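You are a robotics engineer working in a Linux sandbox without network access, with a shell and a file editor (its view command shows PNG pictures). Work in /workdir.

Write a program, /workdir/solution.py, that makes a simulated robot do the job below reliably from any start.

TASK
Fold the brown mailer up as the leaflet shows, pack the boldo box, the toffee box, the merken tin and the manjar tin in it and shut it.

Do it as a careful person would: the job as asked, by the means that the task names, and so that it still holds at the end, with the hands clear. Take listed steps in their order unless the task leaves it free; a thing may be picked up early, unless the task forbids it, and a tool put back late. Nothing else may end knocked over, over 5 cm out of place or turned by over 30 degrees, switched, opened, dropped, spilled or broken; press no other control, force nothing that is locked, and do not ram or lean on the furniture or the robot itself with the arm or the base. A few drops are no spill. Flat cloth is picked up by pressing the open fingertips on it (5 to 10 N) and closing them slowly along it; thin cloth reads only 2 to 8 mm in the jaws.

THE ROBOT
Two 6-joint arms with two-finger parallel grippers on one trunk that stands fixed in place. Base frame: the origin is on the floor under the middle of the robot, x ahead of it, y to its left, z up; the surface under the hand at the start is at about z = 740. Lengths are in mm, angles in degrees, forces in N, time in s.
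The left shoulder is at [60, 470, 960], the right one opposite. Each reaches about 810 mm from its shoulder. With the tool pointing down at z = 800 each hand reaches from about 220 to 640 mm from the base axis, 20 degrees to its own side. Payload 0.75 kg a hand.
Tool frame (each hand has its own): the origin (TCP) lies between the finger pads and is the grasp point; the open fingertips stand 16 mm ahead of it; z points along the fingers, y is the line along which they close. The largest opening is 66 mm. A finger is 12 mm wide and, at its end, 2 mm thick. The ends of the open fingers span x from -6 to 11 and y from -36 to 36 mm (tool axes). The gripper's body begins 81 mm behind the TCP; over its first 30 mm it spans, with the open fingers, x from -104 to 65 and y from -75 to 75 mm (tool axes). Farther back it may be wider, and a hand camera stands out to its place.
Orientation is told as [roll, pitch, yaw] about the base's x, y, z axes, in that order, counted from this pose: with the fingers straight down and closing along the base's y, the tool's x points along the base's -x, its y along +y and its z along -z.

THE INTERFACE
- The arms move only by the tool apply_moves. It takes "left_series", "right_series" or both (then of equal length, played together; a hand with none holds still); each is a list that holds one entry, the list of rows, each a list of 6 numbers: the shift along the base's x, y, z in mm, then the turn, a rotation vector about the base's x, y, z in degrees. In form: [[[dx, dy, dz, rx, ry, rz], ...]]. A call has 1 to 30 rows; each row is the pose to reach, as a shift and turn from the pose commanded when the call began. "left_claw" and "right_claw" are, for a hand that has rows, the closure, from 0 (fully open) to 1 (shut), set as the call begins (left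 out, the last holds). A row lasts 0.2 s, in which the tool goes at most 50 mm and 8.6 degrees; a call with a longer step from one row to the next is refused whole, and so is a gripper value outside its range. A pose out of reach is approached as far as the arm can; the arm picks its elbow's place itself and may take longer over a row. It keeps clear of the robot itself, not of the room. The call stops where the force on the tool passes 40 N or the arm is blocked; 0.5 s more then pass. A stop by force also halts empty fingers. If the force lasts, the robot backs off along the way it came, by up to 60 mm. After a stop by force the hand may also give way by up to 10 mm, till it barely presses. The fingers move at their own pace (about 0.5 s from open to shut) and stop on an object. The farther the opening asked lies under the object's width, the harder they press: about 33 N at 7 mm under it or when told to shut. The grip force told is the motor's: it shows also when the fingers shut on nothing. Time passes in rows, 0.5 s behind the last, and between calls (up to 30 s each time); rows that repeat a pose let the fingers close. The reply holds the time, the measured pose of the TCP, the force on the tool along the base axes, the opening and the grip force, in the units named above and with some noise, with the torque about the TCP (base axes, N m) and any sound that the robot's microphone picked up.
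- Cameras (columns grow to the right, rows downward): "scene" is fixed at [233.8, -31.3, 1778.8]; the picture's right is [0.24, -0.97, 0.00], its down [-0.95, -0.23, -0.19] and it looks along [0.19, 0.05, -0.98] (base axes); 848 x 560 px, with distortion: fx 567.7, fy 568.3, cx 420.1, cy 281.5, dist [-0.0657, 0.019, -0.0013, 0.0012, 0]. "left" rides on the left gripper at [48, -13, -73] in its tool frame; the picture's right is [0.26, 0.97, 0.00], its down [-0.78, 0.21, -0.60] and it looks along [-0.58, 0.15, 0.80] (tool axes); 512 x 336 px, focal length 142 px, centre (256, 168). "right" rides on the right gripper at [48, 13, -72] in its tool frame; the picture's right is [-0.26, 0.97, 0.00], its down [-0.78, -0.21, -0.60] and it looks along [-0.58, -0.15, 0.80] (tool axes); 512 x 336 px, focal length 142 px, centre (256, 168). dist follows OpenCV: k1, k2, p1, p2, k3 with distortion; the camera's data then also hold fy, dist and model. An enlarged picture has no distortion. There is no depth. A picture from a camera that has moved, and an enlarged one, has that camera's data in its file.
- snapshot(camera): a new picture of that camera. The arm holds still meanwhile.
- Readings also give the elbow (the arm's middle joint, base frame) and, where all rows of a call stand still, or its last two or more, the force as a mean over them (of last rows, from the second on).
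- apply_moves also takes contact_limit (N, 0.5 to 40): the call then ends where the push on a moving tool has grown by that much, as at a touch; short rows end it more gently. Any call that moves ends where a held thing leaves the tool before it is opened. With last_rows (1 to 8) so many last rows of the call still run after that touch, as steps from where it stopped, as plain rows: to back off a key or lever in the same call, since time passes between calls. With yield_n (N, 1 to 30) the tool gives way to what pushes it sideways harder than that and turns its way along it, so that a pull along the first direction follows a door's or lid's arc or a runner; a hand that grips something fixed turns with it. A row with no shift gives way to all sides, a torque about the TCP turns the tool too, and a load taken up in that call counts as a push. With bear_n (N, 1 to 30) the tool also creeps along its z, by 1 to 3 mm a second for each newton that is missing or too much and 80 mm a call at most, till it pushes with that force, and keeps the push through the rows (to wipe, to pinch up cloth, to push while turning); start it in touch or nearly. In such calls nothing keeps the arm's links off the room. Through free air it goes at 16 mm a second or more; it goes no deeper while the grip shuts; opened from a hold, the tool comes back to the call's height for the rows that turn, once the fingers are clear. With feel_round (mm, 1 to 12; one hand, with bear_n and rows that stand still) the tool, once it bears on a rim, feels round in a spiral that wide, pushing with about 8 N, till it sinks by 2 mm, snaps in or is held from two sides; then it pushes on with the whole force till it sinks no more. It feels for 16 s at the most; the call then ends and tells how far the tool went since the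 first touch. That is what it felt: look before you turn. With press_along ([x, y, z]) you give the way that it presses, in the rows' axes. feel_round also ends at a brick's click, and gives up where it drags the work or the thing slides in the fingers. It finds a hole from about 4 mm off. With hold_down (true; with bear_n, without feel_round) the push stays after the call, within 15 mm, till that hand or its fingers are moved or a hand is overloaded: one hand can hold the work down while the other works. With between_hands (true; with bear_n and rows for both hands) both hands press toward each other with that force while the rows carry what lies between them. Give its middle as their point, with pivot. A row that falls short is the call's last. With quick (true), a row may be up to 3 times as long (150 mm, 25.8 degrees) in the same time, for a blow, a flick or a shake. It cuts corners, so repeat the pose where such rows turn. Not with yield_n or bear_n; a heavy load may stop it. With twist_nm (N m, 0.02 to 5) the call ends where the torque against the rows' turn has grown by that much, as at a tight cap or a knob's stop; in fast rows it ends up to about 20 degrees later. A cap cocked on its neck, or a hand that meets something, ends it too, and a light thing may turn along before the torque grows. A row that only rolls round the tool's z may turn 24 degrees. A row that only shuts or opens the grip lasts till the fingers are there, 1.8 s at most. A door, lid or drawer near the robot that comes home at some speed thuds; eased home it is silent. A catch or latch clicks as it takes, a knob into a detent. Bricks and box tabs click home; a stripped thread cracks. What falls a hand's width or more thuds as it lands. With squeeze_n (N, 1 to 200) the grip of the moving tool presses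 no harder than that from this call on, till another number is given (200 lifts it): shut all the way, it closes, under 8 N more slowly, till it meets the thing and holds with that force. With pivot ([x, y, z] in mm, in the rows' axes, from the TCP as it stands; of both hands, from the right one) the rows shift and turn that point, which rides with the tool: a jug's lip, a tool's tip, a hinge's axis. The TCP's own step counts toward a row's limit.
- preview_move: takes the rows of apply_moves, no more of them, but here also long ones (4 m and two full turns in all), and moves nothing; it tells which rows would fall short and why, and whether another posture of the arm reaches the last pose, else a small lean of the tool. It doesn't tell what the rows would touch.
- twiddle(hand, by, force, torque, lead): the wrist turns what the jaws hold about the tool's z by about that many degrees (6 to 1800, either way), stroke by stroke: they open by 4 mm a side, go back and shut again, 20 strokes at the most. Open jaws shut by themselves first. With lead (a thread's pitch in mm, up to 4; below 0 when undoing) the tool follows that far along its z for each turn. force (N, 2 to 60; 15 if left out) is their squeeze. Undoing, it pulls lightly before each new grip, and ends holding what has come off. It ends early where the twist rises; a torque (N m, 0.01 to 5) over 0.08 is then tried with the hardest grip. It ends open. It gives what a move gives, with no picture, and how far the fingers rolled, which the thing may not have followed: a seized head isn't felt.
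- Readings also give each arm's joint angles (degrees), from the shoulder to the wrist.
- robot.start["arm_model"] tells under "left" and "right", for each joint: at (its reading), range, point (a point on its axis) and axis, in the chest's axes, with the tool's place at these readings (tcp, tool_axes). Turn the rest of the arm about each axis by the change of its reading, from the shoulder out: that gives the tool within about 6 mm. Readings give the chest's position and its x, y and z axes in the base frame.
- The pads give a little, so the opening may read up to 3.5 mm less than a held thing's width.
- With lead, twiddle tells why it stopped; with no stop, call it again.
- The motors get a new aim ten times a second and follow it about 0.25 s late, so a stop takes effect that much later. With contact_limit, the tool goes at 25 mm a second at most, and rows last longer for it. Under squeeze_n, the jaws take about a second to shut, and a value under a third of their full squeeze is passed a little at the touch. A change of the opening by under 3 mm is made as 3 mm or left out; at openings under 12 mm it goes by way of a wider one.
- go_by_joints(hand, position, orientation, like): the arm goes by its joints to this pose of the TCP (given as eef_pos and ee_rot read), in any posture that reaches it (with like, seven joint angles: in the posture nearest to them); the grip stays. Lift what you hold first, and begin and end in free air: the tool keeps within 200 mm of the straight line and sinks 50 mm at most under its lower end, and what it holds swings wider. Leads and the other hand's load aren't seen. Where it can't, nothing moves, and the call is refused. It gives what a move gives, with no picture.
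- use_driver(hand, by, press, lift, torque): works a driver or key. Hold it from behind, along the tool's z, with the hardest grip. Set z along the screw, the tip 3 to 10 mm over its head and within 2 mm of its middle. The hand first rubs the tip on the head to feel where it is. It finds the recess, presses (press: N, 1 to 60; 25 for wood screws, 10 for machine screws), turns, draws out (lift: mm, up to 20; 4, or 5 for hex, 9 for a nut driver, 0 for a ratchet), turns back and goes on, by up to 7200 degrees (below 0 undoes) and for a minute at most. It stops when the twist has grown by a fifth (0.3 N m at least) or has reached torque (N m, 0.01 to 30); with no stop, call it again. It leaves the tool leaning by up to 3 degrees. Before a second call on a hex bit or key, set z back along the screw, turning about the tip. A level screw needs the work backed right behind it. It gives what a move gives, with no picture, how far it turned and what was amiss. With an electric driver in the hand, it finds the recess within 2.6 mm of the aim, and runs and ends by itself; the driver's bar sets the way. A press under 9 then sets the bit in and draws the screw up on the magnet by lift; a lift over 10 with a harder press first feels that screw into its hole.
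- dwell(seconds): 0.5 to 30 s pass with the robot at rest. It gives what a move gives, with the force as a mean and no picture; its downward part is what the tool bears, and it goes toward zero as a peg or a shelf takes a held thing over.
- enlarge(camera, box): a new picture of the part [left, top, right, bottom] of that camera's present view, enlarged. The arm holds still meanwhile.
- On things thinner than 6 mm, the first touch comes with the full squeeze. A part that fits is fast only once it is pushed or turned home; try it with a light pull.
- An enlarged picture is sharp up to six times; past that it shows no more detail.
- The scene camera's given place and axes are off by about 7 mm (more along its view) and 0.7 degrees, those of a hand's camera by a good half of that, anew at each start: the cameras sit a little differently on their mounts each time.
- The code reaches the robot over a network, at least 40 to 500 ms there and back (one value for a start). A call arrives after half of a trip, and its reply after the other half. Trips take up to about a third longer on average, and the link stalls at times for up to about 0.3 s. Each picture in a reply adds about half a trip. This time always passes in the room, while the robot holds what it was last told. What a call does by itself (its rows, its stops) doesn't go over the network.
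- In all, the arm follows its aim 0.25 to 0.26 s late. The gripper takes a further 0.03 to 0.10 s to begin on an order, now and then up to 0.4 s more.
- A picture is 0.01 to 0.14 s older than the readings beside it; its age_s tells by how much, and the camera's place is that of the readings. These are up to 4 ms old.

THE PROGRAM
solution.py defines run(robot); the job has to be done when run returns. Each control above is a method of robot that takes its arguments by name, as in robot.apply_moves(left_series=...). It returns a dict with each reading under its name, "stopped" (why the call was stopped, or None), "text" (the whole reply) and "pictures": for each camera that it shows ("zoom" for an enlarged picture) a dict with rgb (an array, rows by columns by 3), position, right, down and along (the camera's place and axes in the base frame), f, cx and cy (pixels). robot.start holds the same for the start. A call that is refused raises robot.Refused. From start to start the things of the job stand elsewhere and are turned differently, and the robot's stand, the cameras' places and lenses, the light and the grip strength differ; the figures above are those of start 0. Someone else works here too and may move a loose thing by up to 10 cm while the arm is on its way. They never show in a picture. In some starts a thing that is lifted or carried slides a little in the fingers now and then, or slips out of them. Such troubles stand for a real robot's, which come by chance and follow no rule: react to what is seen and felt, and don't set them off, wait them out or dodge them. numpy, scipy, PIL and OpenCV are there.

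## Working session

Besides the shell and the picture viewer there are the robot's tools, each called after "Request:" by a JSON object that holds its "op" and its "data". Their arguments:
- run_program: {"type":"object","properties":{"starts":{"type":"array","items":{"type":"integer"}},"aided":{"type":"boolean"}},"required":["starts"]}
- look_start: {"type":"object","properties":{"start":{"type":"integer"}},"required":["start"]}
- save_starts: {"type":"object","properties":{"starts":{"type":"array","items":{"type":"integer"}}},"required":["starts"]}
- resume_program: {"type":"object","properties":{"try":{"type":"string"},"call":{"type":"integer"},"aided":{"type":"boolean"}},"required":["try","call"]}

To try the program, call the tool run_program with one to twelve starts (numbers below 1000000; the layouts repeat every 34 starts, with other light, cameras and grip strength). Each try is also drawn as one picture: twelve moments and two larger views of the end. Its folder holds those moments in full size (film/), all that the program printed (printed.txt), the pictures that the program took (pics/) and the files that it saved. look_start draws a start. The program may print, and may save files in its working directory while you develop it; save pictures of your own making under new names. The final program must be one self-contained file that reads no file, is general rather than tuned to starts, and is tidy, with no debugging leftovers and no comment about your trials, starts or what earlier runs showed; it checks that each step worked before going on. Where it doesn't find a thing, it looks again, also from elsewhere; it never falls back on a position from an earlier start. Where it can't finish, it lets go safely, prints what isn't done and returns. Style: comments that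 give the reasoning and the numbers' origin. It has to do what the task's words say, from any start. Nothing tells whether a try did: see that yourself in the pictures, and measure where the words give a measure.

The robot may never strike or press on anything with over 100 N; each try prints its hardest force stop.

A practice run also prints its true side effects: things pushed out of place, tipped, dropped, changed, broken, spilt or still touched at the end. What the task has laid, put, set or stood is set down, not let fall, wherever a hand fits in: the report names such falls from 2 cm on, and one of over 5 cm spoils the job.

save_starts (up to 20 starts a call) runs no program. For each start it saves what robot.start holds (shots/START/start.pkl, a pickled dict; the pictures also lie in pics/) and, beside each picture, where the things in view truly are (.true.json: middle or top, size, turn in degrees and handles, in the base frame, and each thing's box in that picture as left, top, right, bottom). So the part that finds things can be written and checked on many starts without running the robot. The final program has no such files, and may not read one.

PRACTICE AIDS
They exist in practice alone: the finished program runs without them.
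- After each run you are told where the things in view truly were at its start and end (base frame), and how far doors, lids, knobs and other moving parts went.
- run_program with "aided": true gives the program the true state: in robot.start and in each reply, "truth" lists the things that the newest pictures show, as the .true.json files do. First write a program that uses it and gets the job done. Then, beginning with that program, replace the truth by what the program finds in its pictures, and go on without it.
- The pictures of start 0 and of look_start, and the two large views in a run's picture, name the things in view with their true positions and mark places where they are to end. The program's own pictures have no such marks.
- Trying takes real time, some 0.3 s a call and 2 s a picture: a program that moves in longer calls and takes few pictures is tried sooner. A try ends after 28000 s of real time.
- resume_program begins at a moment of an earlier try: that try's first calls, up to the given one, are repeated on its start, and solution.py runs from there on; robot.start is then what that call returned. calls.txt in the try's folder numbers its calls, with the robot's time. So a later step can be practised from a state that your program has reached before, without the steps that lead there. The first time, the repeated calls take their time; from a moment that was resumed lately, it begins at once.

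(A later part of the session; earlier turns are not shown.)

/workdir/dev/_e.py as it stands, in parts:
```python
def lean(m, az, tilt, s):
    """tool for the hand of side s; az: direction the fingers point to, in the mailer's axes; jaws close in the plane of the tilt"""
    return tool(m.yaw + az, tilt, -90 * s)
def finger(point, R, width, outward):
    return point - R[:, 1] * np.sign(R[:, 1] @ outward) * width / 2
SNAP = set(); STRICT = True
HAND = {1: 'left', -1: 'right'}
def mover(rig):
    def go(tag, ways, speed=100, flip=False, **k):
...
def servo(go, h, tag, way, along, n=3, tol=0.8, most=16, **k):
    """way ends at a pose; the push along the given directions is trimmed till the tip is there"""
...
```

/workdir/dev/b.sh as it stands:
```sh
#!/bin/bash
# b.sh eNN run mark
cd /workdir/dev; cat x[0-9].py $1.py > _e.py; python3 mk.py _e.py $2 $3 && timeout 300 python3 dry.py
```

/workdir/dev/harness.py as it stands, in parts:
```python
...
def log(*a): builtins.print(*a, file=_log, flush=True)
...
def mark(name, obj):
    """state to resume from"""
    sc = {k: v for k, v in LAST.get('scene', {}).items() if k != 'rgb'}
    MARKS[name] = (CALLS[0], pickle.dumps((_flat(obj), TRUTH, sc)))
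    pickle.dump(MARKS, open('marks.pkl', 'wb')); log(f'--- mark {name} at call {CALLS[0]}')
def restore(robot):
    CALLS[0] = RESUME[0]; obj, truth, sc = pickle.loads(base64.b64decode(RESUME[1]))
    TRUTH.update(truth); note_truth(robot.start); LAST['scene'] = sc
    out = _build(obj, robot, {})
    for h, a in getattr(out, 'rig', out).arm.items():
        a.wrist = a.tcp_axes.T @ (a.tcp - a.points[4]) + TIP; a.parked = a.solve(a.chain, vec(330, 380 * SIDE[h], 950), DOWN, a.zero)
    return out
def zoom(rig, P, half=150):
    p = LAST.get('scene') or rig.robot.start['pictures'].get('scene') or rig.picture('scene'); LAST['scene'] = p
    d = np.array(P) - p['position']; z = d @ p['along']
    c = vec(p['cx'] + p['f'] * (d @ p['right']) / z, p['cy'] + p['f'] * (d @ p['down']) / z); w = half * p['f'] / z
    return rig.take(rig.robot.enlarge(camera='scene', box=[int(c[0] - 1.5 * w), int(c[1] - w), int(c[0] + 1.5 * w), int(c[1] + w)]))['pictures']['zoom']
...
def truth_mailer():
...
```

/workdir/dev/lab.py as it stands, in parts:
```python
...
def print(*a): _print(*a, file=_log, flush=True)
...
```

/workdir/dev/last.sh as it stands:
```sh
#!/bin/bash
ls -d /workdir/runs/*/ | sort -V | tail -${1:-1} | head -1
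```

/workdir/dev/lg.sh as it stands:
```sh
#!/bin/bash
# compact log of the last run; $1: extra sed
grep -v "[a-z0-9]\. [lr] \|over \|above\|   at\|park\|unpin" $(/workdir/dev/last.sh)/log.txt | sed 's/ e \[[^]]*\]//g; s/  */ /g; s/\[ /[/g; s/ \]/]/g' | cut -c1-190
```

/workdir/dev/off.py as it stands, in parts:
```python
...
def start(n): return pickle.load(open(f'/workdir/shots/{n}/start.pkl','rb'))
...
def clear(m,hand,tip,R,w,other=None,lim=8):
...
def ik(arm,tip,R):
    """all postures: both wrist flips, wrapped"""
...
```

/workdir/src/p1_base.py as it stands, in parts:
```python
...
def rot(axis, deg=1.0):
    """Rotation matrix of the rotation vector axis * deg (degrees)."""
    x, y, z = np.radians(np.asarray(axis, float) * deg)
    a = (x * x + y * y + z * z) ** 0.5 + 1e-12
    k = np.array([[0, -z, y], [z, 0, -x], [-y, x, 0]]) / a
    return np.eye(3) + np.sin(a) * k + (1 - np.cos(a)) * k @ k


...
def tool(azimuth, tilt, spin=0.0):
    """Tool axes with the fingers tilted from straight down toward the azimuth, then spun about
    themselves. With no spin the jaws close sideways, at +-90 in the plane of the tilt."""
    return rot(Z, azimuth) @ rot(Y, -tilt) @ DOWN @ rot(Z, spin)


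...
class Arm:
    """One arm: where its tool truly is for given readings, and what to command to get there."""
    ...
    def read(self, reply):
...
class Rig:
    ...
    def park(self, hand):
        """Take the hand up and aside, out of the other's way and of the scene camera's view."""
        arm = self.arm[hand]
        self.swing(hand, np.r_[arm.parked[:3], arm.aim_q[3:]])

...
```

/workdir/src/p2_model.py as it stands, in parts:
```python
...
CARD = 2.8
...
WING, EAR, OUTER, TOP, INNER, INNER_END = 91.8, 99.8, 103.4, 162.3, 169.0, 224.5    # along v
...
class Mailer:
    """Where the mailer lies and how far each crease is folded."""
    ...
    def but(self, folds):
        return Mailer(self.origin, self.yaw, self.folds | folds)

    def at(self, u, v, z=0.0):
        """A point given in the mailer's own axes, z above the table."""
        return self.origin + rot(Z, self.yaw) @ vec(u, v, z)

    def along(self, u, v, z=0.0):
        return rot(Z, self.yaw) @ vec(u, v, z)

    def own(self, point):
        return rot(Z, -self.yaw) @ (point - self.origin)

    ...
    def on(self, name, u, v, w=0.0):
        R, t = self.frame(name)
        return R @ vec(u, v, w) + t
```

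View /workdir/tmp/leaf.png

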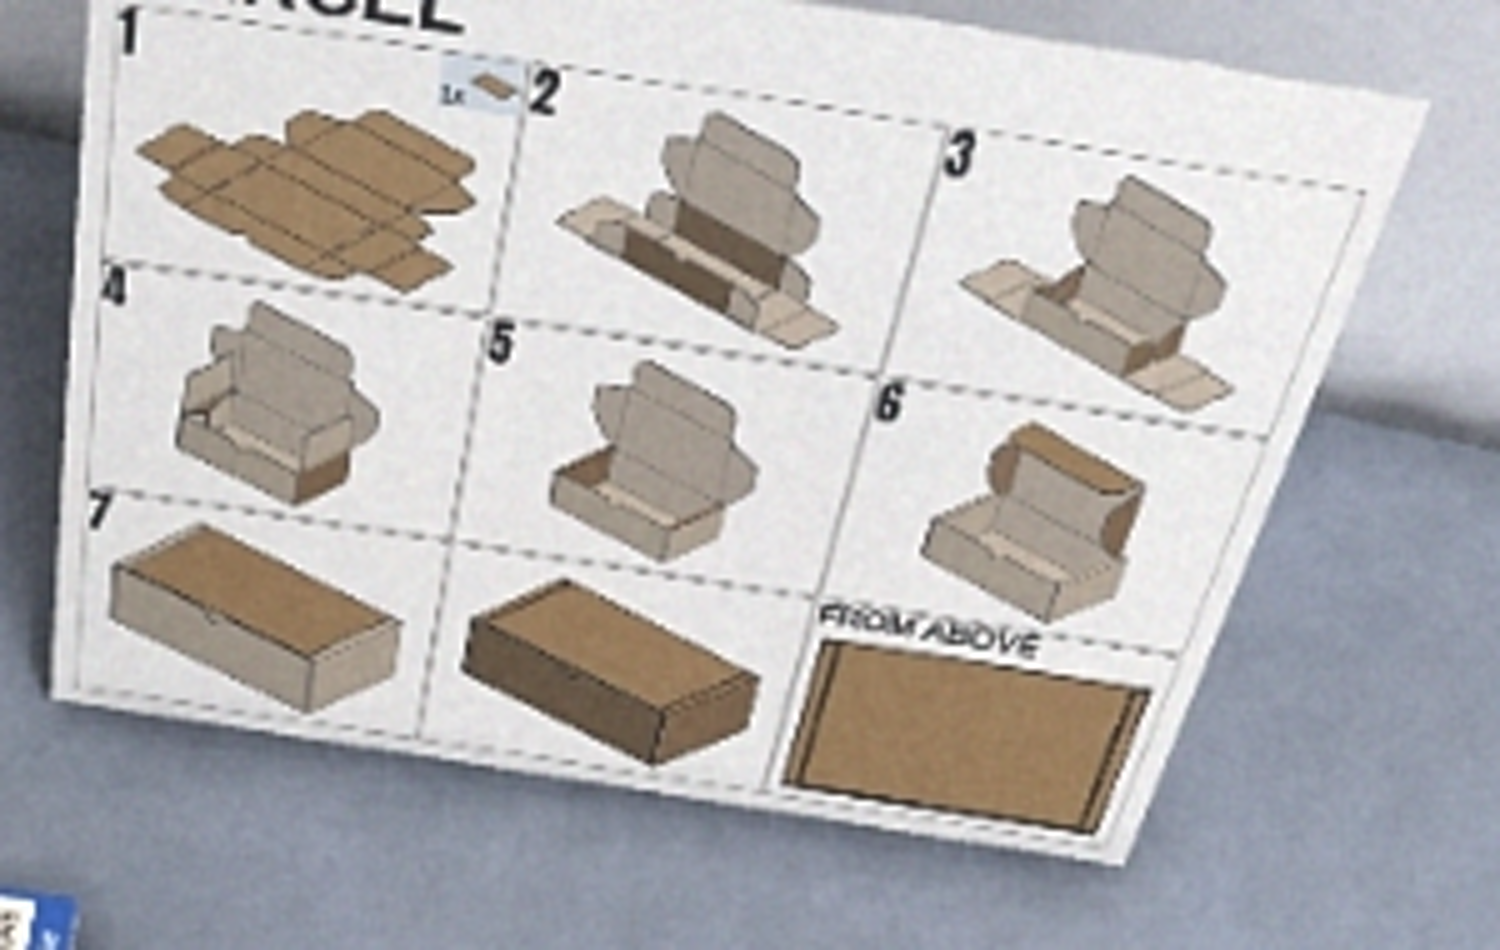

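View /workdir/start0/pics/000_scene.png

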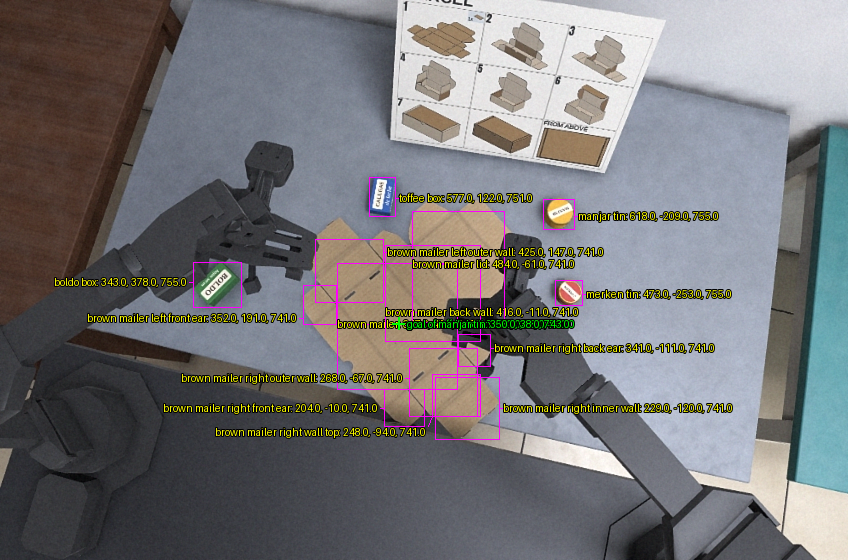

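```bash
cd /workdir/dev; cat dry.py off.py mk.py | head -220; cat $(./last.sh)/log.txt | sed 's/ e \[[^]]*\]//g; s/  */ /g' | cut -c1-200 | tail -32
```

```text
"""dry run of ../solution.py (a resume build) on a kinematic stand-in; catches exceptions and reach errors"""
import os,pickle,base64,copy,sys
os.makedirs('/workdir/tmp/dry',exist_ok=True); os.chdir('/workdir/tmp/dry')
G={'__name__':'sol','DRY':1}; exec(compile(open('/workdir/solution.py').read(),'solution.py','exec'),G); globals().update({k:G[k] for k in ('np','Rotation','rot','DOWN','TIP','HANDS')})
O={}; exec(open('/workdir/dev/off.py').read(),O); WATCH=os.environ.get('WATCH','lid,tuck,wing').split(','); HITS={}
def check(s,h):
    a=s.arm[h]; tip,R=a.true(s.q[h])[:2]; m=G['truth_mailer'](); other=[k for k in HANDS if k!=h][0]
    for c in O['clear'](m,h,tip,R,s.w[h],(other,*s.arm[other].true(s.q[other])[:2],s.w[other]),lim=6).split(', '):
        k,d=c.rsplit(' ',1)
        if k=='hands' and int(d)<25 or 'plate' in k or 'table' in k and not k.startswith('fing') or any(w in k for w in WATCH):
            key=(G['CALLS'][0]+1,h[0]); HITS.setdefault(key,{}); HITS[key][k]=min(HITS[key].get(k,99),int(d))
class Fake:
    n=0
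    class Refused(Exception): pass
    def __init__(s):
        o=G['_build'](pickle.loads(base64.b64decode(G['RESUME'][1]))[0],None,{}); rig=getattr(o,'rig',o); s.arm=rig.arm
        s.cmd={h:(a.command[0]-a.command[1]@TIP,a.command[1]) for h,a in s.arm.items()}; s.w={h:a.width for h,a in s.arm.items()}; s.q={h:a.q for h,a in s.arm.items()}
        s.start=s.reply()
    def reply(s):
        r={'text':'','stopped':None,'pictures':{k:{'position':np.array([0,0,1700.]),'along':np.array([0,0,-1.]),'right':np.array([0,-1.,0]),'down':np.array([-1.,0,0]),'f':500,'cx':0,'cy':0,'rgb':np.zeros((336,512,3),'u1')} for k in('scene','zoom','left','right')}}
        for h,a in s.arm.items():
            p,R=a.chain(s.q[h])[:2]; r[h+'_eef_pos']=p-R@TIP; r[h+'_ee_rot']=Rotation.from_matrix(R@DOWN.T).as_euler('xyz',degrees=True)
            r[h+'_joint angles']=np.insert(s.q[h],2,0); r[h+'_contact_force']=[0,0,0]; r[h+'_wrist_torque']=[0,0,0]; r[h+'_gripper_width']=s.w[h]; r[h+'_grip_force']=0
        return r
    def apply_moves(s,**k):
        for h,a in s.arm.items():
            if h+'_series' not in k: continue
            p0,R0=s.cmd[h]
            for row in np.array(k[h+'_series'][0]):
                p,R=p0+row[:3],rot(row[3:])@R0; q=a.solve(a.chain,p+R@TIP,R,s.q[h])
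                if q is None: print('no ik',h,p); continue
                if np.abs(q-s.q[h]).max()>25: print('fast joints',h,np.round(s.q[h]),np.round(q))
                s.q[h]=q; s.n+=1
                if s.n%2==0: check(s,h)
            s.cmd[h]=(p,R); check(s,h)
            if h+'_claw' in k: s.w[h]=66*(1-k[h+'_claw'])
        return s.reply()
    def go_by_joints(s,hand,position,orientation,like):
        q0=s.q[hand]
        for k in np.linspace(0,1,9)[1:]: s.q[hand]=q0+k*(np.delete(like,2)-q0); check(s,hand)
        s.q[hand]=np.delete(like,2); s.cmd[hand]=(np.array(position),Rotation.from_euler('xyz',orientation,degrees=True).as_matrix()@DOWN); return s.reply()
    def __getattr__(s,k): return lambda *a,**kw: s.reply()
G['Arm'].command_for=lambda a,q,strain,drag: a.chain(q+0*strain)[:2]
G['_inner_run'](Fake())
L=open('log.txt').read().split('\n'); print('\n'.join(l[:150] for l in L[-(4 if any('Traceback' in l or 'Error' in l or 'Failed' in l for l in L) else 2):])); print([l.split()[1] for l in L if l.startswith('[')][-3:])

tags={int(l[1:l.index(']')]):l.split()[1] for l in L if l.startswith('[')}
for (n,h),d in HITS.items(): print(n,tags.get(n,tags.get(n+1)),h,d)
import pickle, glob, numpy as np
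exec(''.join(open(f).read() for f in sorted(glob.glob('/workdir/src/p*.py'))))
exec(open('/workdir/dev/x0.py').read())
np.set_printoptions(precision=1, suppress=True, linewidth=200)
def start(n): return pickle.load(open(f'/workdir/shots/{n}/start.pkl','rb'))
def track(arm, poses, q=None, n=12):
    """joints along straight legs; returns list of q or None"""
    q = arm.q if q is None else q; out=[]
    p0,R0 = arm.true(q)[:2]
    for p1,R1 in poses:
        w = rvec(R1@R0.T)
        for k in range(1,n+1):
            q2 = arm.solve(arm.true, p0+(p1-p0)*k/n, rot(w,k/n)@R0, q)
            if q2 is None: out.append(None); return out
            q=q2
        out.append(q); p0,R0=p1,R1
    return out
def boxpts(x0,x1,y0,y1,d0,d1,n=5):
    g=np.array(np.meshgrid(*[np.linspace(0,1,n)]*3)).reshape(3,-1).T; g=g[((g==0)|(g==1)).any(1)]
    return np.array([x0,y0,-d0])+g*[x1-x0,y1-y0,d0-d1]
def hull(w,hand):
    P={}
    for nm,s in (('fing+',1),('fing-',-1)):
        pts=[]
        for d in (0,4,8,13,19,26,34,42,51,60,74,88):
            hx=np.interp(d,[0,60,68,88],[7,30,30,20]); t=np.interp(d,[0,58,88],[2,27,25])
            pts+=[(x,s*(w/2+y),-d) for x in np.linspace(-hx,hx,5) for y in (0,t/2,t)]
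        P[nm]=np.array(pts)
    P['rail']=np.vstack([boxpts(-32,24,y,y+38,88,111,4) for y in (-76,-38,0,38)])
    P['motor']=boxpts(-35,20,-22,22,111,150,4); P['wrist']=boxpts(-28,28,-32,32,150,230)
    P['d405']=np.array([(x,y,-d) for x0,d0,x1,d1 in((-104,110,-55,128),(-107,135,-70,150),(-55,128,-35,135)) for k in np.linspace(0,1,5) for x,d in [(x0+k*(x1-x0),d0+k*(d1-d0))] for y in np.linspace(-24,24,4)])
    c=-13*SIDE[hand]; P['cube']=boxpts(36,63,c-13,c+13,84,108,3)
    return P
def polydist(P,poly):
    a=poly; b=np.roll(poly,-1,0); e=b-a; d=P[:,None]-a
    t=np.clip((d*e).sum(2)/np.maximum((e*e).sum(1),1e-9),0,1); dist=np.linalg.norm(d-t[...,None]*e,axis=2).min(1)
    cr=((a[:,1]>P[:,None,1])!=(b[:,1]>P[:,None,1]))&(P[:,None,0]<a[:,0]+(P[:,None,1]-a[:,1])*e[:,0]/np.where(e[:,1]==0,1e-9,e[:,1]))
    return np.where(cr.sum(1)%2==1,0,dist),np.where(cr.sum(1)%2==1,dist,0)
def clear(m,hand,tip,R,w,other=None,lim=8):
    out=[]; H={k:tip+p@R.T for k,p in hull(w,hand).items()}
    for k,P in H.items():
        z=P[:,2].min()-740
        if z<lim: out.append(f'{k}/table {z:.0f}')
        pl=np.maximum(P[:,0]-164,P[:,2]-828).min()
        if pl<lim: out.append(f'{k}/plate {pl:.0f}')
        for n in PANELS:
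            Q,t=m.frame(n); L=(P-t)@Q; o,i=polydist(L[:,:2],PANELS[n][3]); d=np.hypot(o,L[:,2]).min()-1.4
            ins=o==0
            if ins.any() and L[ins,2].min()<0<L[ins,2].max(): d=-min(-L[ins,2].min(),L[ins,2].max(),i[np.abs(L[:,2])<12].max(initial=0))-1.4
            if d<lim and (t+Q@vec(*PANELS[n][3].mean(0),0))[2]>743: out.append(f'{k}/{n} {d:.0f}')
    if other:
        O=np.vstack([other[1]+p@other[2].T for p in hull(other[3],other[0]).values()]); A=np.vstack(list(H.values()))
        from scipy.spatial import cKDTree; out.append(f'hands {cKDTree(O).query(A)[0].min():.0f}')
    return ', '.join(out)
def ik(arm,tip,R):
    """all postures: both wrist flips, wrapped"""
    q0=arm.solve(arm.true,tip-215*R[:,2]-215*Z,DOWN,arm.q); out=[]
    if q0 is None: return []
    for q4 in (0,60,-60,120,-120):
        for q5 in (50,-40):
            for q6 in (-100,0,100):
                q=arm.solve(arm.true,tip,R,np.r_[q0[:3],q4,q5,q6])
                if q is not None:
                    q=(q+180)%360-180
                    if not any(np.abs(q-p).max()<8 for p in out): out.append(q)
        if len(out)>1: break
    return [np.round(q).astype(int) for q in sorted(out,key=lambda q:-q[4])]
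def scan(arm, poses, flip):
    """follow poses (dense) in one wrist posture; returns text with margins"""
    k=len(poses)//2; qs=[q for q in ik(arm,*poses[k]) if (q[4]<0)==flip and q[2]>0]
    if not qs: return 'no ik'
    out={}
    for seq in (range(k,len(poses)),range(k,-1,-1)):
        q=qs[0].astype(float)
        for i in seq:
            q=arm.solve(arm.true,*poses[i],q)
            if q is None: return f'lost at {i}'
            out[i]=q
    Q=np.array([out[i] for i in range(len(poses))]); mg=np.minimum(Q-arm.range[:,0],arm.range[:,1]-Q).min(0)
    return f'{"ok " if mg.min()>4 and np.abs(Q[:,4]).min()>12 else "BAD"} margin {mg.min():.0f}(q{mg.argmin()+1}) |q5|>{np.abs(Q[:,4]).min():.0f} q3>{Q[:,2].min():.0f}'
def sp(m,e,tau,v,r,th,back=0,spin=-90,s=1):
    a = cross(m.along(e, 0), Z); H = m.at(e * FRONT, s * v, 1.4); R0 = rot(m.along(1, 0), -s * tau) @ tool(m.yaw, 0, spin * s)
    T = rot(a, th - 90); return (H + T @ (r * Z - back * R0[:, 2]), T @ R0)
def ep(m,e,tau,rad,z,al,back=0,spin=-90,s=1,wall=88):
    """pinch on an ear, folded by al about its crease"""
    nm='back' if e>0 else 'front'; k=m.but({nm:wall}); Q,t=k.frame(nm)
    up=Q@vec(e,0,0); P=k.on(nm,e*(FRONT+z),s*EAR); out=m.along(0,s)
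    R0=rot(cross(m.along(e,0),Z),wall-90)@rot(m.along(1,0),-s*tau)@tool(m.yaw,0,spin*s); T=rot(up*e*s,al)
    return P+T@(rad*out-back*R0[:,2]),T@R0
"""mk.py experiment.py [rundir mark]: builds ../solution.py"""
import sys,glob,pickle,base64,os
os.chdir('/workdir/dev')
parts=[open(f).read() for f in sorted(glob.glob('../src/p*.py'))]+[open('harness.py').read()]
fix=pickle.load(open('fix.pkl','rb'))
parts.append('FIX = '+repr({s:{h:[round(float(x),3) for x in v] for h,v in d.items()} for s,d in fix.items()})+'\n')
if len(sys.argv)>2:
    d=sys.argv[2]; d=d if os.path.isdir(d) else glob.glob(f'../runs/{d}*')[0]
    n,b=pickle.load(open(d+'/marks.pkl','rb'))[sys.argv[3]]
    parts.append(f'RESUME = ({n}, {base64.b64encode(b)!r})\n'); print('resume',os.path.basename(d),'call',n)
else: parts.append('RESUME = None\n')
parts+=[open(sys.argv[1]).read(),open('dog.py').read()]
src='\n'.join(parts); compile(src,'solution.py','exec'); open('../solution.py','w').write(src)
[239] in l [-13.2 126.1 40.2] F [-8 6 8] w45 (o [ 2 1 17]) | [394. 1.] -2.0 0 f=76 b=87 Lfear=86 Lbear=83 Lout=44 Ltop=110 Lin=4 Rfear=86 Rbear=80
[240] out. l [-15.3 86.4 56.8] F [-8 9 5] w45 (o [ 2 1 16]) | [394. 1.] -2.0 0 f=85 b=87 Lfear=89 Lbear=89 Lout=88 Ltop=87 Lin=4 Rfear=86 Rbear=81
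 out push [-0. -3. 0.]
[243] out l [-15.6 85.8 56.7] F [-7 9 4] w45 (o [ 2 0 17]) | [394. 1.] -2.0 0 f=86 b=87 Lfear=89 Lbear=89 Lout=89 Ltop=87 Lin=4 Rfear=86 Rbear=80
[244] untilt. l [-14.8 81.6 45.4] F [-11 13 5] w45 (o [ 2 0 17]) | [394. 1.] -2.0 0 f=86 b=87 Lfear=90 Lbear=90 Lout=90 Ltop=98 Lin=9 Rfear=86 Rbear=80
[245] untilt. l [-15. 82.2 43.5] F [1 0 6] w45 (o [ 2 0 17]) | [394. 1.] -2.0 0 f=86 b=87 Lfear=90 Lbear=90 Lout=90 Ltop=98 Lin=11 Rfear=86 Rbear=80
[246] untilt. l [-14.9 82.5 43.4] F [ 0 -2 6] w45 (o [ 2 0 17]) | [394. 1.] -2.0 0 f=86 b=87 Lfear=90 Lbear=90 Lout=90 Ltop=98 Lin=11 Rfear=85 Rbear=80
[247] untilt. l [-15. 84.9 41.4] F [-4 0 4] w45 (o [ 1 -1 16]) | [394. 1.] -2.0 0 f=86 b=87 Lfear=90 Lbear=90 Lout=90 Ltop=99 Lin=15 Rfear=85 Rbear=80
 untilt push [0. 3.3 0. ]
[249] untilt l [-14.9 85.3 41.1] F [-1 -2 5] w45 (o [ 0 -1 18]) | [394. 1.] -2.0 0 f=86 b=87 Lfear=90 Lbear=90 Lout=90 Ltop=99 Lin=16 Rfear=85 Rbear=79
[251] w40 l [-12. 84.1 31.3] F [1 0 8] w40 (o [ 1 0 16]) | [394. 1.] -2.0 0 f=86 b=87 Lfear=90 Lbear=90 Lout=90 Ltop=99 Lin=29 Rfear=85 Rbear=79
[252] deep. l [-13.1 88. 8.8] F [ 2 -2 6] w32 (o [ 0 -1 17]) | [395. 0.] -2.0 0 f=86 b=87 Lfear=90 Lbear=90 Lout=90 Ltop=99 Lin=55 Rfear=85 Rbear=80
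 deep push [0. 0. 0.]
[254] deep l [-13.3 88. 8.5] F [ 2 -2 6] w32 (o [ 0 -2 16]) | [395. 0.] -2.0 0 f=86 b=88 Lfear=90 Lbear=90 Lout=90 Ltop=99 Lin=56 Rfear=85 Rbear=80
[256] w24 l [-12.7 90.7 8.7] F [ 7 -8 -8] w27 (o [ 1 -1 16]) | [394. 0.] -2.0 0 f=86 b=87 Lfear=89 Lbear=89 Lout=89 Ltop=98 Lin=63 Rfear=86 Rbear=80
[257] unpin r [ 0.5 -179.9 134.6] F [ 9 5 -5] w35 (o [ 6 -6 -5]) | [395. 1.] -2.0 0 f=86 b=88 Lfear=89 Lbear=89 Lout=89 Ltop=97 Lin=63 Rfear=86 Rbear=79
--- mark w24 at call 257
[259] w0 l [-12.4 90.5 9. ] F [ 8 -10 -6] w25 | [395. 3.] -2.0 0 f=86 b=88 Lfear=89 Lbear=89 Lout=89 Ltop=94 Lin=67 Rfear=86 Rbear=79
[261] w0 l [-12.6 90.8 9.3] F [ 9 -10 -5] w25 | [395. 3.] -2.0 0 f=85 b=88 Lfear=89 Lbear=89 Lout=89 Ltop=93 Lin=70 Rfear=86 Rbear=79
[263] open l [-12.7 83.2 7. ] F [-3 4 4] w41 | [395. 7.] -3.0 0 f=85 b=85 Lfear=89 Lbear=89 Lout=89 Ltop=94 Lin=54 Rfear=86 Rbear=79
[265] up l [ 3.1 89.7 104.2] F [ 0 0 -8] w41 | [366. 23.] -12.0 44 f=84 b=45 Lfear=88 Lbear=88 Lout=84 Ltop=79 Lin=37 Rfear=85 Rbear=79
--- mark in at call 265
[270] up l [-68.1 304.3 215.1] F [ 9 -3 1] w40 | [396. 15.] -10.0 78 f=82 b=78 Lfear=80 Lbear=79 Lout=52 Ltop=74 Lin=35 Rfear=85 Rbear=79
```

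```bash
cd /workdir/dev; cat >> NOTES.tmp <<'E'
E
rm NOTES.tmp
cat > x5.py <<'E'
def sidetool(m, s, tilt, lead=20):
    return rot(m.along(1, 0), -s * tilt) @ rot(m.along(0, 1), -lead) @ tool(m.yaw, 0, 180 * 0) @ rot(Z, SPIN0)
SPIN0 = 0
def rollin2(rig, go, s, t2=-3, top=89, W=44, u=-5, lead=20):
    m = truth_mailer(); h = HAND[s]; out = m.along(0, s); arm = rig.arm[h]; t0 = m.folds[h + ' outer']
    def pad(p, push=np.zeros(3), tilt=52, w=W): R = sidetool(m, s, tilt, lead); return (finger(p, R, w, out), R, push)
    def arc(th, d=16, off=0):
        k = m.but({h + ' outer': th})
        return pad(k.on(h + ' outer', u, s * (TOP - d), -CARD / 2 - off), -np.interp(th, (t0, 85), (0, 3)) * out, np.interp(th, (45, 88), (52, 35)))
    p, R, _ = arc(t0, 0, 8)
    go('above', {h: [(p + 30 * out + 70 * Z, R), (p + 20 * out + 5 * Z, R)]}, 150, claw={h: 1 - W / 66}, free=[h], squeeze_n=200)
    go('in', {h: [arc(t0, 0, 6), arc(t0, 17, 4)]}, 40)
    servo(go, h, 'out', [arc(x) for x in np.linspace(t0, top, 8)], [out], tol=1.5)
    P = lambda d: m.at(u, s * (OUTER + 1.4 + (90 - top) * np.interp(d, (20, 40), (1, 0))), 60.3 - d)
    side = lambda: out * (out @ arm.push)
    servo(go, h, 'untilt', [pad(P(20), side(), 8)], [out])
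    go('w40', {h: [pad(P(34), 0 * out, 3, 40)]}, 40, claw={h: 1 - 40 / 66}, hold=2)
    servo(go, h, 'deep', [pad(P(46), 0 * out, t2, 34)], [Z], claw={h: 1 - 34 / 66}, hold=2, tol=2)
    mark('deep', rig)
    go('w24', {h: [pad(P(46), 0 * out, t2, 24)]}, 40, claw={h: 1 - 24 / 66}, hold=3)
    go('w0', {h: [pad(P(46), 0 * out, t2, 9)]}, 40, claw={h: 1}, hold=6)
    go('w0', {h: [(None, None)]}, 40, hold=10)
    mark('shut', rig)
    go('open', {h: [(arm.tip, arm.R)]}, 40, claw={h: max(0, 1 - (arm.width + 16) / 66)}, hold=3)
    go("up", {h: [(arm.tip - 100 * arm.R[:, 2], None)]}, 80)
E
cat > e28.py <<'E'
LIMIT = 900
@guarded
def run(robot):
    rig = restore(robot); go = mover(rig); m = truth_mailer()
    SNAP.update(['out', 'out45', 'in', 'on', 'right', 'squeeze', 'open', 'up', 'w40', 'w24', 'w16', 'w0'])
    a = rig.arm['left']; log(m.own(a.tip), a.q)
    go('away', {'left': [(a.tip + m.along(0, 40, 10), None), (a.tip + m.along(0, 60, 80), None)]})
    rollin2(rig, go, 1)
    mark('in', rig); park(go, 'left'); zoom(rig, m.at(0, 60, 30), 80); go('up', {'left': [(None, None)]})
E
cat > _t.py <<'E'
exec(open('off.py').read()); exec(open('x5.py').read())
S=start(23); a=Arm('left',S); m=Mailer((394,1,740),-2,{'back':87,'front':86})
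for SPIN0 in (0,180):
  for t in (52,35,20,8,-3):
    R=sidetool(m,1,t,20); p=m.at(-5,90,40 if t>10 else 14); print(SPIN0,t,'d405 dir',-R[:,0],ik(a,p,R),clear(m,'left',p,R,30,lim=12))
print(lean(m,-90,0,1))
E
python3 _t.py
```

```text
0 52 d405 dir [0.9 0.2 0.2] [array([ 39,  34, 121, 136,  34, -84]), array([ 39,  34, 121, -44, -34,  96])] fing+/left front ear 4
0 35 d405 dir [0.9 0.2 0.3] [array([ 44,  29, 115, 111,  10, -59]), array([ 44,  29, 115, -70, -10, 121])] fing+/left front ear 10
0 20 d405 dir [0.9 0.1 0.3] [array([ 49,  30, 107,  -7,  15,  58]), array([  49,   30,  107,  173,  -15, -122])] 
0 8 d405 dir [0.9 0.  0.3] [array([ 53,  36,  99, -23,  28,  71]), array([  53,   36,   99,  157,  -28, -109])] fing+/table 9, fing+/front 12, fing+/left front ear 5, fing-/front 6, d405/lid 8, d405/left wing 8
0 -3 d405 dir [ 0.9 -0.1  0.3] [array([ 56,  40,  90, -27,  43,  72]), array([  56,   40,   90,  153,  -43, -108])] fing+/front 6, fing+/left front ear 6, fing-/table 11, fing-/front 5, d405/lid 8, d405/left wing 8
180 52 d405 dir [-0.9 -0.2 -0.2] [array([ 40,  34, 121, 138,  34,  95]), array([ 40,  34, 121, -42, -34, -85])] fing-/left front ear 4
180 35 d405 dir [-0.9 -0.2 -0.3] [array([ 45,  29, 116, 115,  10, 117]), array([ 45,  29, 116, -65, -10, -63])] fing-/left front ear 10
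180 20 d405 dir [-0.9 -0.1 -0.3] [array([  50,   30,  108,   -9,   14, -120]), array([ 50,  30, 108, 171, -14,  60])] 
180 8 d405 dir [-0.9 -0.  -0.3] [array([  54,   36,   99,  -24,   28, -107]), array([ 54,  36,  99, 156, -28,  73])] fing+/front 6, fing-/table 9, fing-/front 12, fing-/left front ear 5
180 -3 d405 dir [-0.9  0.1 -0.3] [array([  57,   40,   91,  -27,   43, -107]), array([ 57,  40,  91, 153, -43,  73])] fing+/table 11, fing+/front 5, fing-/front 6, fing-/left front ear 6
[[-1.  0.  0.]
 [ 0.  1.  0.]
 [ 0.  0. -1.]]
```

```bash
cd /workdir/dev; cat > _t.py <<'E'
exec(open('off.py').read()); exec(open('x5.py').read())
S=start(23); a=Arm('left',S); SPIN0=180
for M in ((394,1,-2),(360,0,0),(394,1,-15),(394,1,15)):
  m=Mailer((*M[:2],740),M[2],{'back':87,'front':86}); print(M)
  for lead,u in ((-13,-32),(-16,-36)):
    for t,z in ((35,50),(8,30),(-3,14),(-3,22)):
      R=sidetool(m,1,t,lead); p=m.at(u,90,z); print(lead,t,z,ik(a,p,R)[-1],clear(m,'left',p,R,30,lim=16))
E
python3 _t.py
```

```text
(394, 1, -2)
-13 35 50 [  36   35   98 -130  -50   -5] cube/left wing 8
-13 8 30 [  45   42   80 -163  -62   33] cube/lid 13, cube/left wing 7
-13 -3 14 [  48   49   70 -172  -72   43] fing+/table 12, fing+/front 14, fing-/table 13, fing-/front 14, fing-/left front ear 14, cube/lid 7, cube/left wing 7
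-13 -3 22 [  48   48   70 -172  -72   43] fing+/front 15, fing-/front 16, fing-/left front ear 15, cube/lid 7, cube/left wing 7
-16 35 50 [  36   37   96 -130  -54   -4] fing-/front 16, fing-/left front ear 14, cube/left wing 7
-16 8 30 [  44   43   78 -162  -65   32] fing+/front 14, fing-/front 15, fing-/left front ear 14, cube/lid 12, cube/left wing 7
-16 -3 14 [  48   50   69 -170  -74   42] fing+/table 11, fing+/front 12, fing-/table 13, fing-/front 13, fing-/left front ear 13, wrist/tuck 13, cube/lid 6, cube/left wing 6
-16 -3 22 [  48   49   69 -170  -75   42] fing+/front 13, fing-/front 14, fing-/left front ear 13, cube/lid 6, cube/left wing 6
(360, 0, 0)
-13 35 50 [  40   31  106 -125  -44   -6] cube/left wing 8
-13 8 30 [  48   38   88 -162  -57   37] cube/lid 13, cube/left wing 7
-13 -3 14 [  51   45   79 -171  -67   47] fing+/table 12, fing+/front 14, fing-/table 13, fing-/front 14, fing-/left front ear 14, cube/lid 7, cube/left wing 7
-13 -3 22 [  51   44   79 -171  -68   47] fing+/front 15, fing-/front 16, fing-/left front ear 15, cube/lid 7, cube/left wing 7
-16 35 50 [  39   32  105 -126  -48   -6] fing-/front 16, fing-/left front ear 14, cube/left wing 7
-16 8 30 [  48   39   87 -160  -60   35] fing+/front 14, fing-/front 15, fing-/left front ear 14, cube/lid 12, cube/left wing 7
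-16 -3 14 [  51   46   77 -169  -69   46] fing+/table 11, fing+/front 12, fing-/table 13, fing-/front 13, fing-/left front ear 13, wrist/tuck 13, cube/lid 6, cube/left wing 6
-16 -3 22 [  51   45   77 -169  -70   46] fing+/front 13, fing-/front 14, fing-/left front ear 13, cube/lid 6, cube/left wing 6
(394, 1, -15)
-13 35 50 [  34   42   85 -137  -63   -9] cube/left wing 8
-13 8 30 [  43   46   72 -166  -69   22] cube/lid 13, cube/left wing 7
-13 -3 14 [  47   52   64 -175  -76   31] fing+/table 12, fing+/front 14, fing-/table 13, fing-/front 14, fing-/left front ear 14, cube/lid 7, cube/left wing 7
-13 -3 22 [  47   51   64 -176  -77   31] fing+/front 15, fing-/front 16, fing-/left front ear 15, cube/lid 7, cube/left wing 7
-16 35 50 [  34   43   82 -138  -67   -8] fing-/front 16, fing-/left front ear 14, cube/left wing 7
-16 8 30 [  43   48   70 -165  -73   21] fing+/front 14, fing-/front 15, fing-/left front ear 14, cube/lid 12, cube/left wing 7
-16 -3 14 [  47   53   62 -174  -80   30] fing+/table 11, fing+/front 12, fing-/table 13, fing-/front 13, fing-/left front ear 13, wrist/tuck 13, cube/lid 6, cube/left wing 6
-16 -3 22 [  47   52   62 -174  -80   30] fing+/front 13, fing-/front 14, fing-/left front ear 13, cube/lid 6, cube/left wing 6
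(394, 1, 15)
-13 35 50 [  42   29  110 -117  -34    0] cube/left wing 8
-13 8 30 [  48   38   88 -161  -53   51] cube/lid 13, cube/left wing 7
-13 -3 14 [  50   46   76 -168  -66   60] fing+/table 12, fing+/front 14, fing-/table 13, fing-/front 14, fing-/left front ear 14, cube/lid 7, cube/left wing 7
-13 -3 22 [  50   45   76 -169  -67   60] fing+/front 15, fing-/front 16, fing-/left front ear 15, cube/lid 7, cube/left wing 7
-16 35 50 [  41   30  108 -118  -37    0] fing-/front 16, fing-/left front ear 14, cube/left wing 7
-16 8 30 [  47   39   87 -158  -56   48] fing+/front 14, fing-/front 15, fing-/left front ear 14, cube/lid 12, cube/left wing 7
-16 -3 14 [  49   46   75 -166  -68   58] fing+/table 11, fing+/front 12, fing-/table 13, fing-/front 13, fing-/left front ear 13, wrist/tuck 13, cube/lid 6, cube/left wing 6
-16 -3 22 [  49   46   75 -166  -69   58] fing+/front 13, fing-/front 14, fing-/left front ear 13, cube/lid 6, cube/left wing 6
```

```bash
cd /workdir/dev; sed -i 's/^SPIN0 = 0/SPIN0 = 180/; s/t2=-3, top=89, W=44, u=-5, lead=20/t2=-2, top=89, W=44, u=-33, lead=-13/; s/150, claw={h: 1 - W \/ 66}, free=\[h\], squeeze_n=200/150, True, claw={h: 1 - W \/ 66}, free=[h], squeeze_n=200/' x5.py; sed -i "s/m.along(0, 60, 80), None)\]/m.along(0, 50, 60), None)]/" e28.py; ./b.sh e28 072 pressed
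```

```text
resume 072_start23 call 237
EXC ve
    rows = self.plan(ways, speed)
  File "solution.py", line 244, in plan
    raise Failed(f'the {h} hand cannot reach {np.round(pose[0])}')
sol.Failed: the left hand cannot reach [378. 100. 810.]

    raise Failed(f'the {h} hand cannot reach {np.round(pose[0])}')
sol.Failed: the left hand cannot reach [378. 100. 810.]


['w0', 'w0', 'open']Traceback (most recent call last):
  File "/workdir/dev/dry.py", line 47, in <module>
    tags={int(l[1:l.index(']')]):l.split()[1] for l in L if l.startswith('[')}
          ~~~^^^^^^^^^^^^^^^^^^^
ValueError: invalid literal for int() with base 10: '-19.  136.9  43. '
```

```bash
cd /workdir/dev; sed -i 's/^tags=.*/tags={int(k[1]):k[2] for k in (__import__("re").match(r"\\[(\\d+)\\] (\\S+)",l) for l in L) if k}/' dry.py; sed -i 's/go("up", {h: \[(arm.tip - 100 \* arm.R\[:, 2\], None)\]}, 80)/go("up", {h: [(arm.tip + 60 * Z, sidetool(m, s, 2, lead)), (arm.tip + 100 * Z + m.along(-20, 20 * s), sidetool(m, s, 15, lead))]}, 60)/' x5.py;  ./b.sh e28 072 pressed
```

```text
resume 072_start23 call 237
[268] up l [-64.5 295.3 222.2] e [0. 0. 0.] F [0 0 0] w16 (o [0 0 0]) | [395.   1.] -2.0 0 f=76 b=87 Lfear=78 Lbear=81 Lout=37 Ltop=100 Lin=4 Rfear=86

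['open', 'up', 'up']
```

Request:
{"op": "resume_program", "data": {"try": "072_start23", "call": 237, "aided": true}}

```text
start 23: the program ran to its end; ended at 723 s after 35 calls; force stops 0; side effects: parcel right front ear is still touched; parcel right back ear is still touched; picture: runs/074_start23/film.png
truly, at the start (base frame, mm): brown mailer middle [358.0, -11.0, 741.0], turned -96.0 degrees; boldo box middle [606.0, 305.0, 755.0], turned 84.0 degrees; brown mailer inside top [362.0, -12.0, 743.0], turned -96.0 degrees; toffee box middle [384.0, 352.0, 751.0], turned 166.0 degrees; merken tin middle [440.0, -312.0, 755.0], turned -35.0 degrees; manjar tin middle [524.0, -247.0, 755.0], turned -176.0 degrees; brown mailer left inner wall middle [379.0, 186.0, 741.0], turned to 0.0 degrees (shut 90.0, open 0.0); brown mailer right outer wall middle [343.0, -143.0, 741.0], turned to -0.0 degrees (shut 90.0, open 0.0); brown mailer left wall top middle [376.0, 154.0, 741.0], turned to 0.0 degrees (shut 90.0, open 0.0); brown mailer right wall top middle [340.0, -176.0, 741.0], turned to 0.0 degrees (shut 90.0, open 0.0); brown mailer right front ear middle [260.0, -126.0, 741.0], turned to -0.0 degrees (shut 90.0, open 0.0); brown mailer left outer wall middle [372.0, 121.0, 741.0], turned to -0.0 degrees (shut 90.0, open 0.0); brown mailer right inner wall middle [336.0, -208.0, 741.0], turned to 0.0 degrees (shut 90.0, open 0.0); brown mailer right back ear middle [428.0, -145.0, 741.0], turned to 0.0 degrees (shut 90.0, open 0.0); brown mailer left front ear middle [287.0, 122.0, 741.0], turned to -0.0 degrees (shut 90.0, open 0.0); brown mailer left back ear middle [455.0, 104.0, 741.0], turned to 0.0 degrees (shut 90.0,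 open 0.0)
truly, at the end (base frame, mm): brown mailer middle [395.0, -3.0, 741.0], turned -92.0 degrees; boldo box middle [606.0, 305.0, 755.0], turned 84.0 degrees; brown mailer inside top [399.0, -3.0, 743.0], turned -92.0 degrees; toffee box middle [384.0, 352.0, 751.0], turned 166.0 degrees; manjar tin middle [460.0, -244.0, 755.0], turned 153.0 degrees; brown mailer right back ear middle [425.0, -107.0, 771.0], turned to 82.9 degrees (shut 90.0, open 0.0); brown mailer right front ear middle [358.0, -102.0, 771.0], turned to 89.0 degrees (shut 90.0, open 0.0); brown mailer right outer wall middle [391.0, -136.0, 742.0], turned to 0.7 degrees (shut 90.0, open 0.0); brown mailer right lid wing middle [453.0, -118.0, 856.0], turned to 0.0 degrees (shut 90.0, open 0.0); brown mailer right inner wall middle [389.0, -201.0, 743.0], turned to -0.1 degrees (shut 90.0, open 0.0); brown mailer back wall middle [452.0, -5.0, 771.0], turned to 87.6 degrees (shut 90.0, open 0.0); brown mailer front wall middle [336.0, -1.0, 771.0], turned to 86.0 degrees (shut 90.0, open 0.0); brown mailer lid middle [456.0, -5.0, 855.0], turned to -0.3 degrees (shut 90.0, open 0.0); brown mailer tuck flap middle [460.0, -5.0, 936.0], turned to -0.0 degrees (shut 90.0, open 0.0); brown mailer left inner wall middle [398.0, 93.0, 774.0], turned to 108.3 degrees (shut 90.0, open 0.0); brown mailer left wall top middle [398.0, 97.0, 802.0], turned to 69.8 degrees (shut 90.0, open 0.0)
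truly, parts that move: brown mailer left inner wall turns from 90 (shut) to 0 (open) degrees: 0 at the start, 0 to 110.7 on the way, 108.3 at the end; brown mailer right outer wall turns from 90 (shut) to 0 (open) degrees: -0 at the start, -0 to 0.7 on the way, 0.7 at the end; brown mailer left wall top turns from 90 (shut) to 0 (open) degrees: 0 at the start, 0 to 109.1 on the way, 69.8 at the end; brown mailer right wall top turns from 90 (shut) to 0 (open) degrees: 0 at the start, 0 to 0.1 on the way, 0.1 at the end; brown mailer right front ear turns from 90 (shut) to 0 (open) degrees: -0 at the start, -0 to 89.1 on the way, 89 at the end; brown mailer left outer wall turns from 90 (shut) to 0 (open) degrees: -0 at the start, -0 to 90.4 on the way, 89.8 at the end; brown mailer right inner wall turns from 90 (shut) to 0 (open) degrees: 0 at the start, -0.1 to 0 on the way, -0.1 at the end; brown mailer right back ear turns from 90 (shut) to 0 (open) degrees: 0 at the start, 0 to 83.1 on the way, 82.9 at the end
```

```bash
cd /workdir; dev/lg.sh
```

```text
[-18. 136.9 43.] [26.5 33. 118. -89.6 -45. -56.5]
[238] away l [-19.7 185.6 100.2] F [9 -4 -8] w44 (o [2 1 17]) | [394. 1.] -2.0 0 f=76 b=87 Lfear=79 Lbear=81 Lout=36 Ltop=87 Lin=4 Rfear=86 Rbear=80
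[242] in l [-32.9 124.4 40.9] F [-12 9 13] w45 (o [2 1 16]) | [394. 1.] -2.0 0 f=85 b=87 Lfear=92 Lbear=90 Lout=48 Ltop=109 Lin=4 Rfear=86 Rbear=80
 out push [-0. -0.9 0.]
[247] out l [-33.9 86.4 52.7] F [-4 4 3] w44 (o [1 -1 18]) | [394. 1.] -2.0 0 f=86 b=87 Lfear=89 Lbear=89 Lout=89 Ltop=87 Lin=4 Rfear=86 Rbear=80
 untilt push [0. 4.5 0.]
[253] untilt l [-32.5 84.2 41.2] F [3 -5 4] w45 (o [0 0 16]) | [394. 1.] -2.0 0 f=86 b=87 Lfear=90 Lbear=90 Lout=90 Ltop=99 Lin=18 Rfear=85 Rbear=79
[255] w40 l [-30.8 83.8 29.3] F [-11 12 5] w40 (o [0 -1 17]) | [394. 1.] -2.0 0 f=86 b=87 Lfear=90 Lbear=90 Lout=90 Ltop=99 Lin=35 Rfear=85 Rbear=79
 deep push [0. 0. 0.]
[258] deep l [-33.9 88.5 14.6] F [-8 8 4] w35 (o [0 -1 18]) | [395. -2.] -2.0 0 f=86 b=87 Lfear=90 Lbear=90 Lout=90 Ltop=99 Lin=55 Rfear=87 Rbear=82
--- mark deep at call 258
[260] w24 l [-33. 91.3 15.8] F [3 -6 0] w26 (o [1 0 16]) | [394. -2.] -1.0 0 f=86 b=88 Lfear=89 Lbear=89 Lout=89 Ltop=98 Lin=63 Rfear=89 Rbear=82
[262] w0 l [-32.7 95.8 17.3] F [7 -11 -3] w16 (o [0 0 17]) | [394. -2.] -1.0 0 f=86 b=88 Lfear=89 Lbear=89 Lout=89 Ltop=74 Lin=97 Rfear=89 Rbear=82
[264] w0 l [-34.4 99.2 16.9] F [8 -8 -2] w8 (o [1 0 17]) | [395. -3.] -2.0 0 f=86 b=87 Lfear=90 Lbear=90 Lout=90 Ltop=69 Lin=111 Rfear=89 Rbear=83
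--- mark shut at call 264
[266] open l [-34.8 95.5 18.1] F [0 2 -5] w24 (o [1 0 16]) | [395. -3.] -2.0 0 f=86 b=87 Lfear=90 Lbear=90 Lout=90 Ltop=70 Lin=109 Rfear=89 Rbear=83
[268] up l [-54.8 112.8 115.9] F [11 -11 -3] w24 (o [1 0 16]) | [395. -3.] -2.0 0 f=86 b=88 Lfear=90 Lbear=90 Lout=90 Ltop=70 Lin=108 Rfear=89 Rbear=83
--- mark in at call 268
[272] up l [-66.4 296.6 218.9] F [10 -3 0] w24 (o [0 -2 16]) | [395. -3.] -2.0 0 f=86 b=88 Lfear=90 Lbear=90 Lout=90 Ltop=70 Lin=108 Rfear=89 Rbear=83
```

```bash
cd /workdir; ls runs/074_start23/pics | tail -5; cat runs/074_start23/calls.txt | tail -15 | cut -c1-250; grep -n '!' runs/074_start23/log.txt | cut -c1-250; ls tmp; ls runs/00[0-9]*/pics | grep zoom | head -30
```

```text
316_scene.png
318_zoom.json
318_zoom.png
320_scene.json
320_scene.png
258 704.0 s apply_moves
259 705.7 s apply_moves
260 706.0 s snapshot
261 708.5 s apply_moves
262 708.9 s snapshot
263 712.1 s apply_moves
264 712.4 s snapshot
265 714.3 s apply_moves
266 714.7 s snapshot
267 718.0 s apply_moves
268 718.4 s snapshot
269 720.3 s go_by_joints
270 720.7 s enlarge
271 721.9 s apply_moves
272 722.3 s snapshot
dry
g.png
hand.png
leaf.png
m0.png
m1.png
m2.png
rect.png
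rect.py
top.png
top.py
v.png
003_zoom.json
003_zoom.png
004_zoom.json
004_zoom.png
007_zoom.json
007_zoom.png
010_zoom.json
010_zoom.png
012_zoom.json
012_zoom.png
015_zoom.json
015_zoom.png
012_zoom.json
012_zoom.png
020_zoom.json
020_zoom.png
028_zoom.json
028_zoom.png
015_zoom.json
015_zoom.png
023_zoom.json
023_zoom.png
037_zoom.json
037_zoom.png
045_zoom.json
045_zoom.png
002_zoom.json
002_zoom.png
002_zoom.json
002_zoom.png
```

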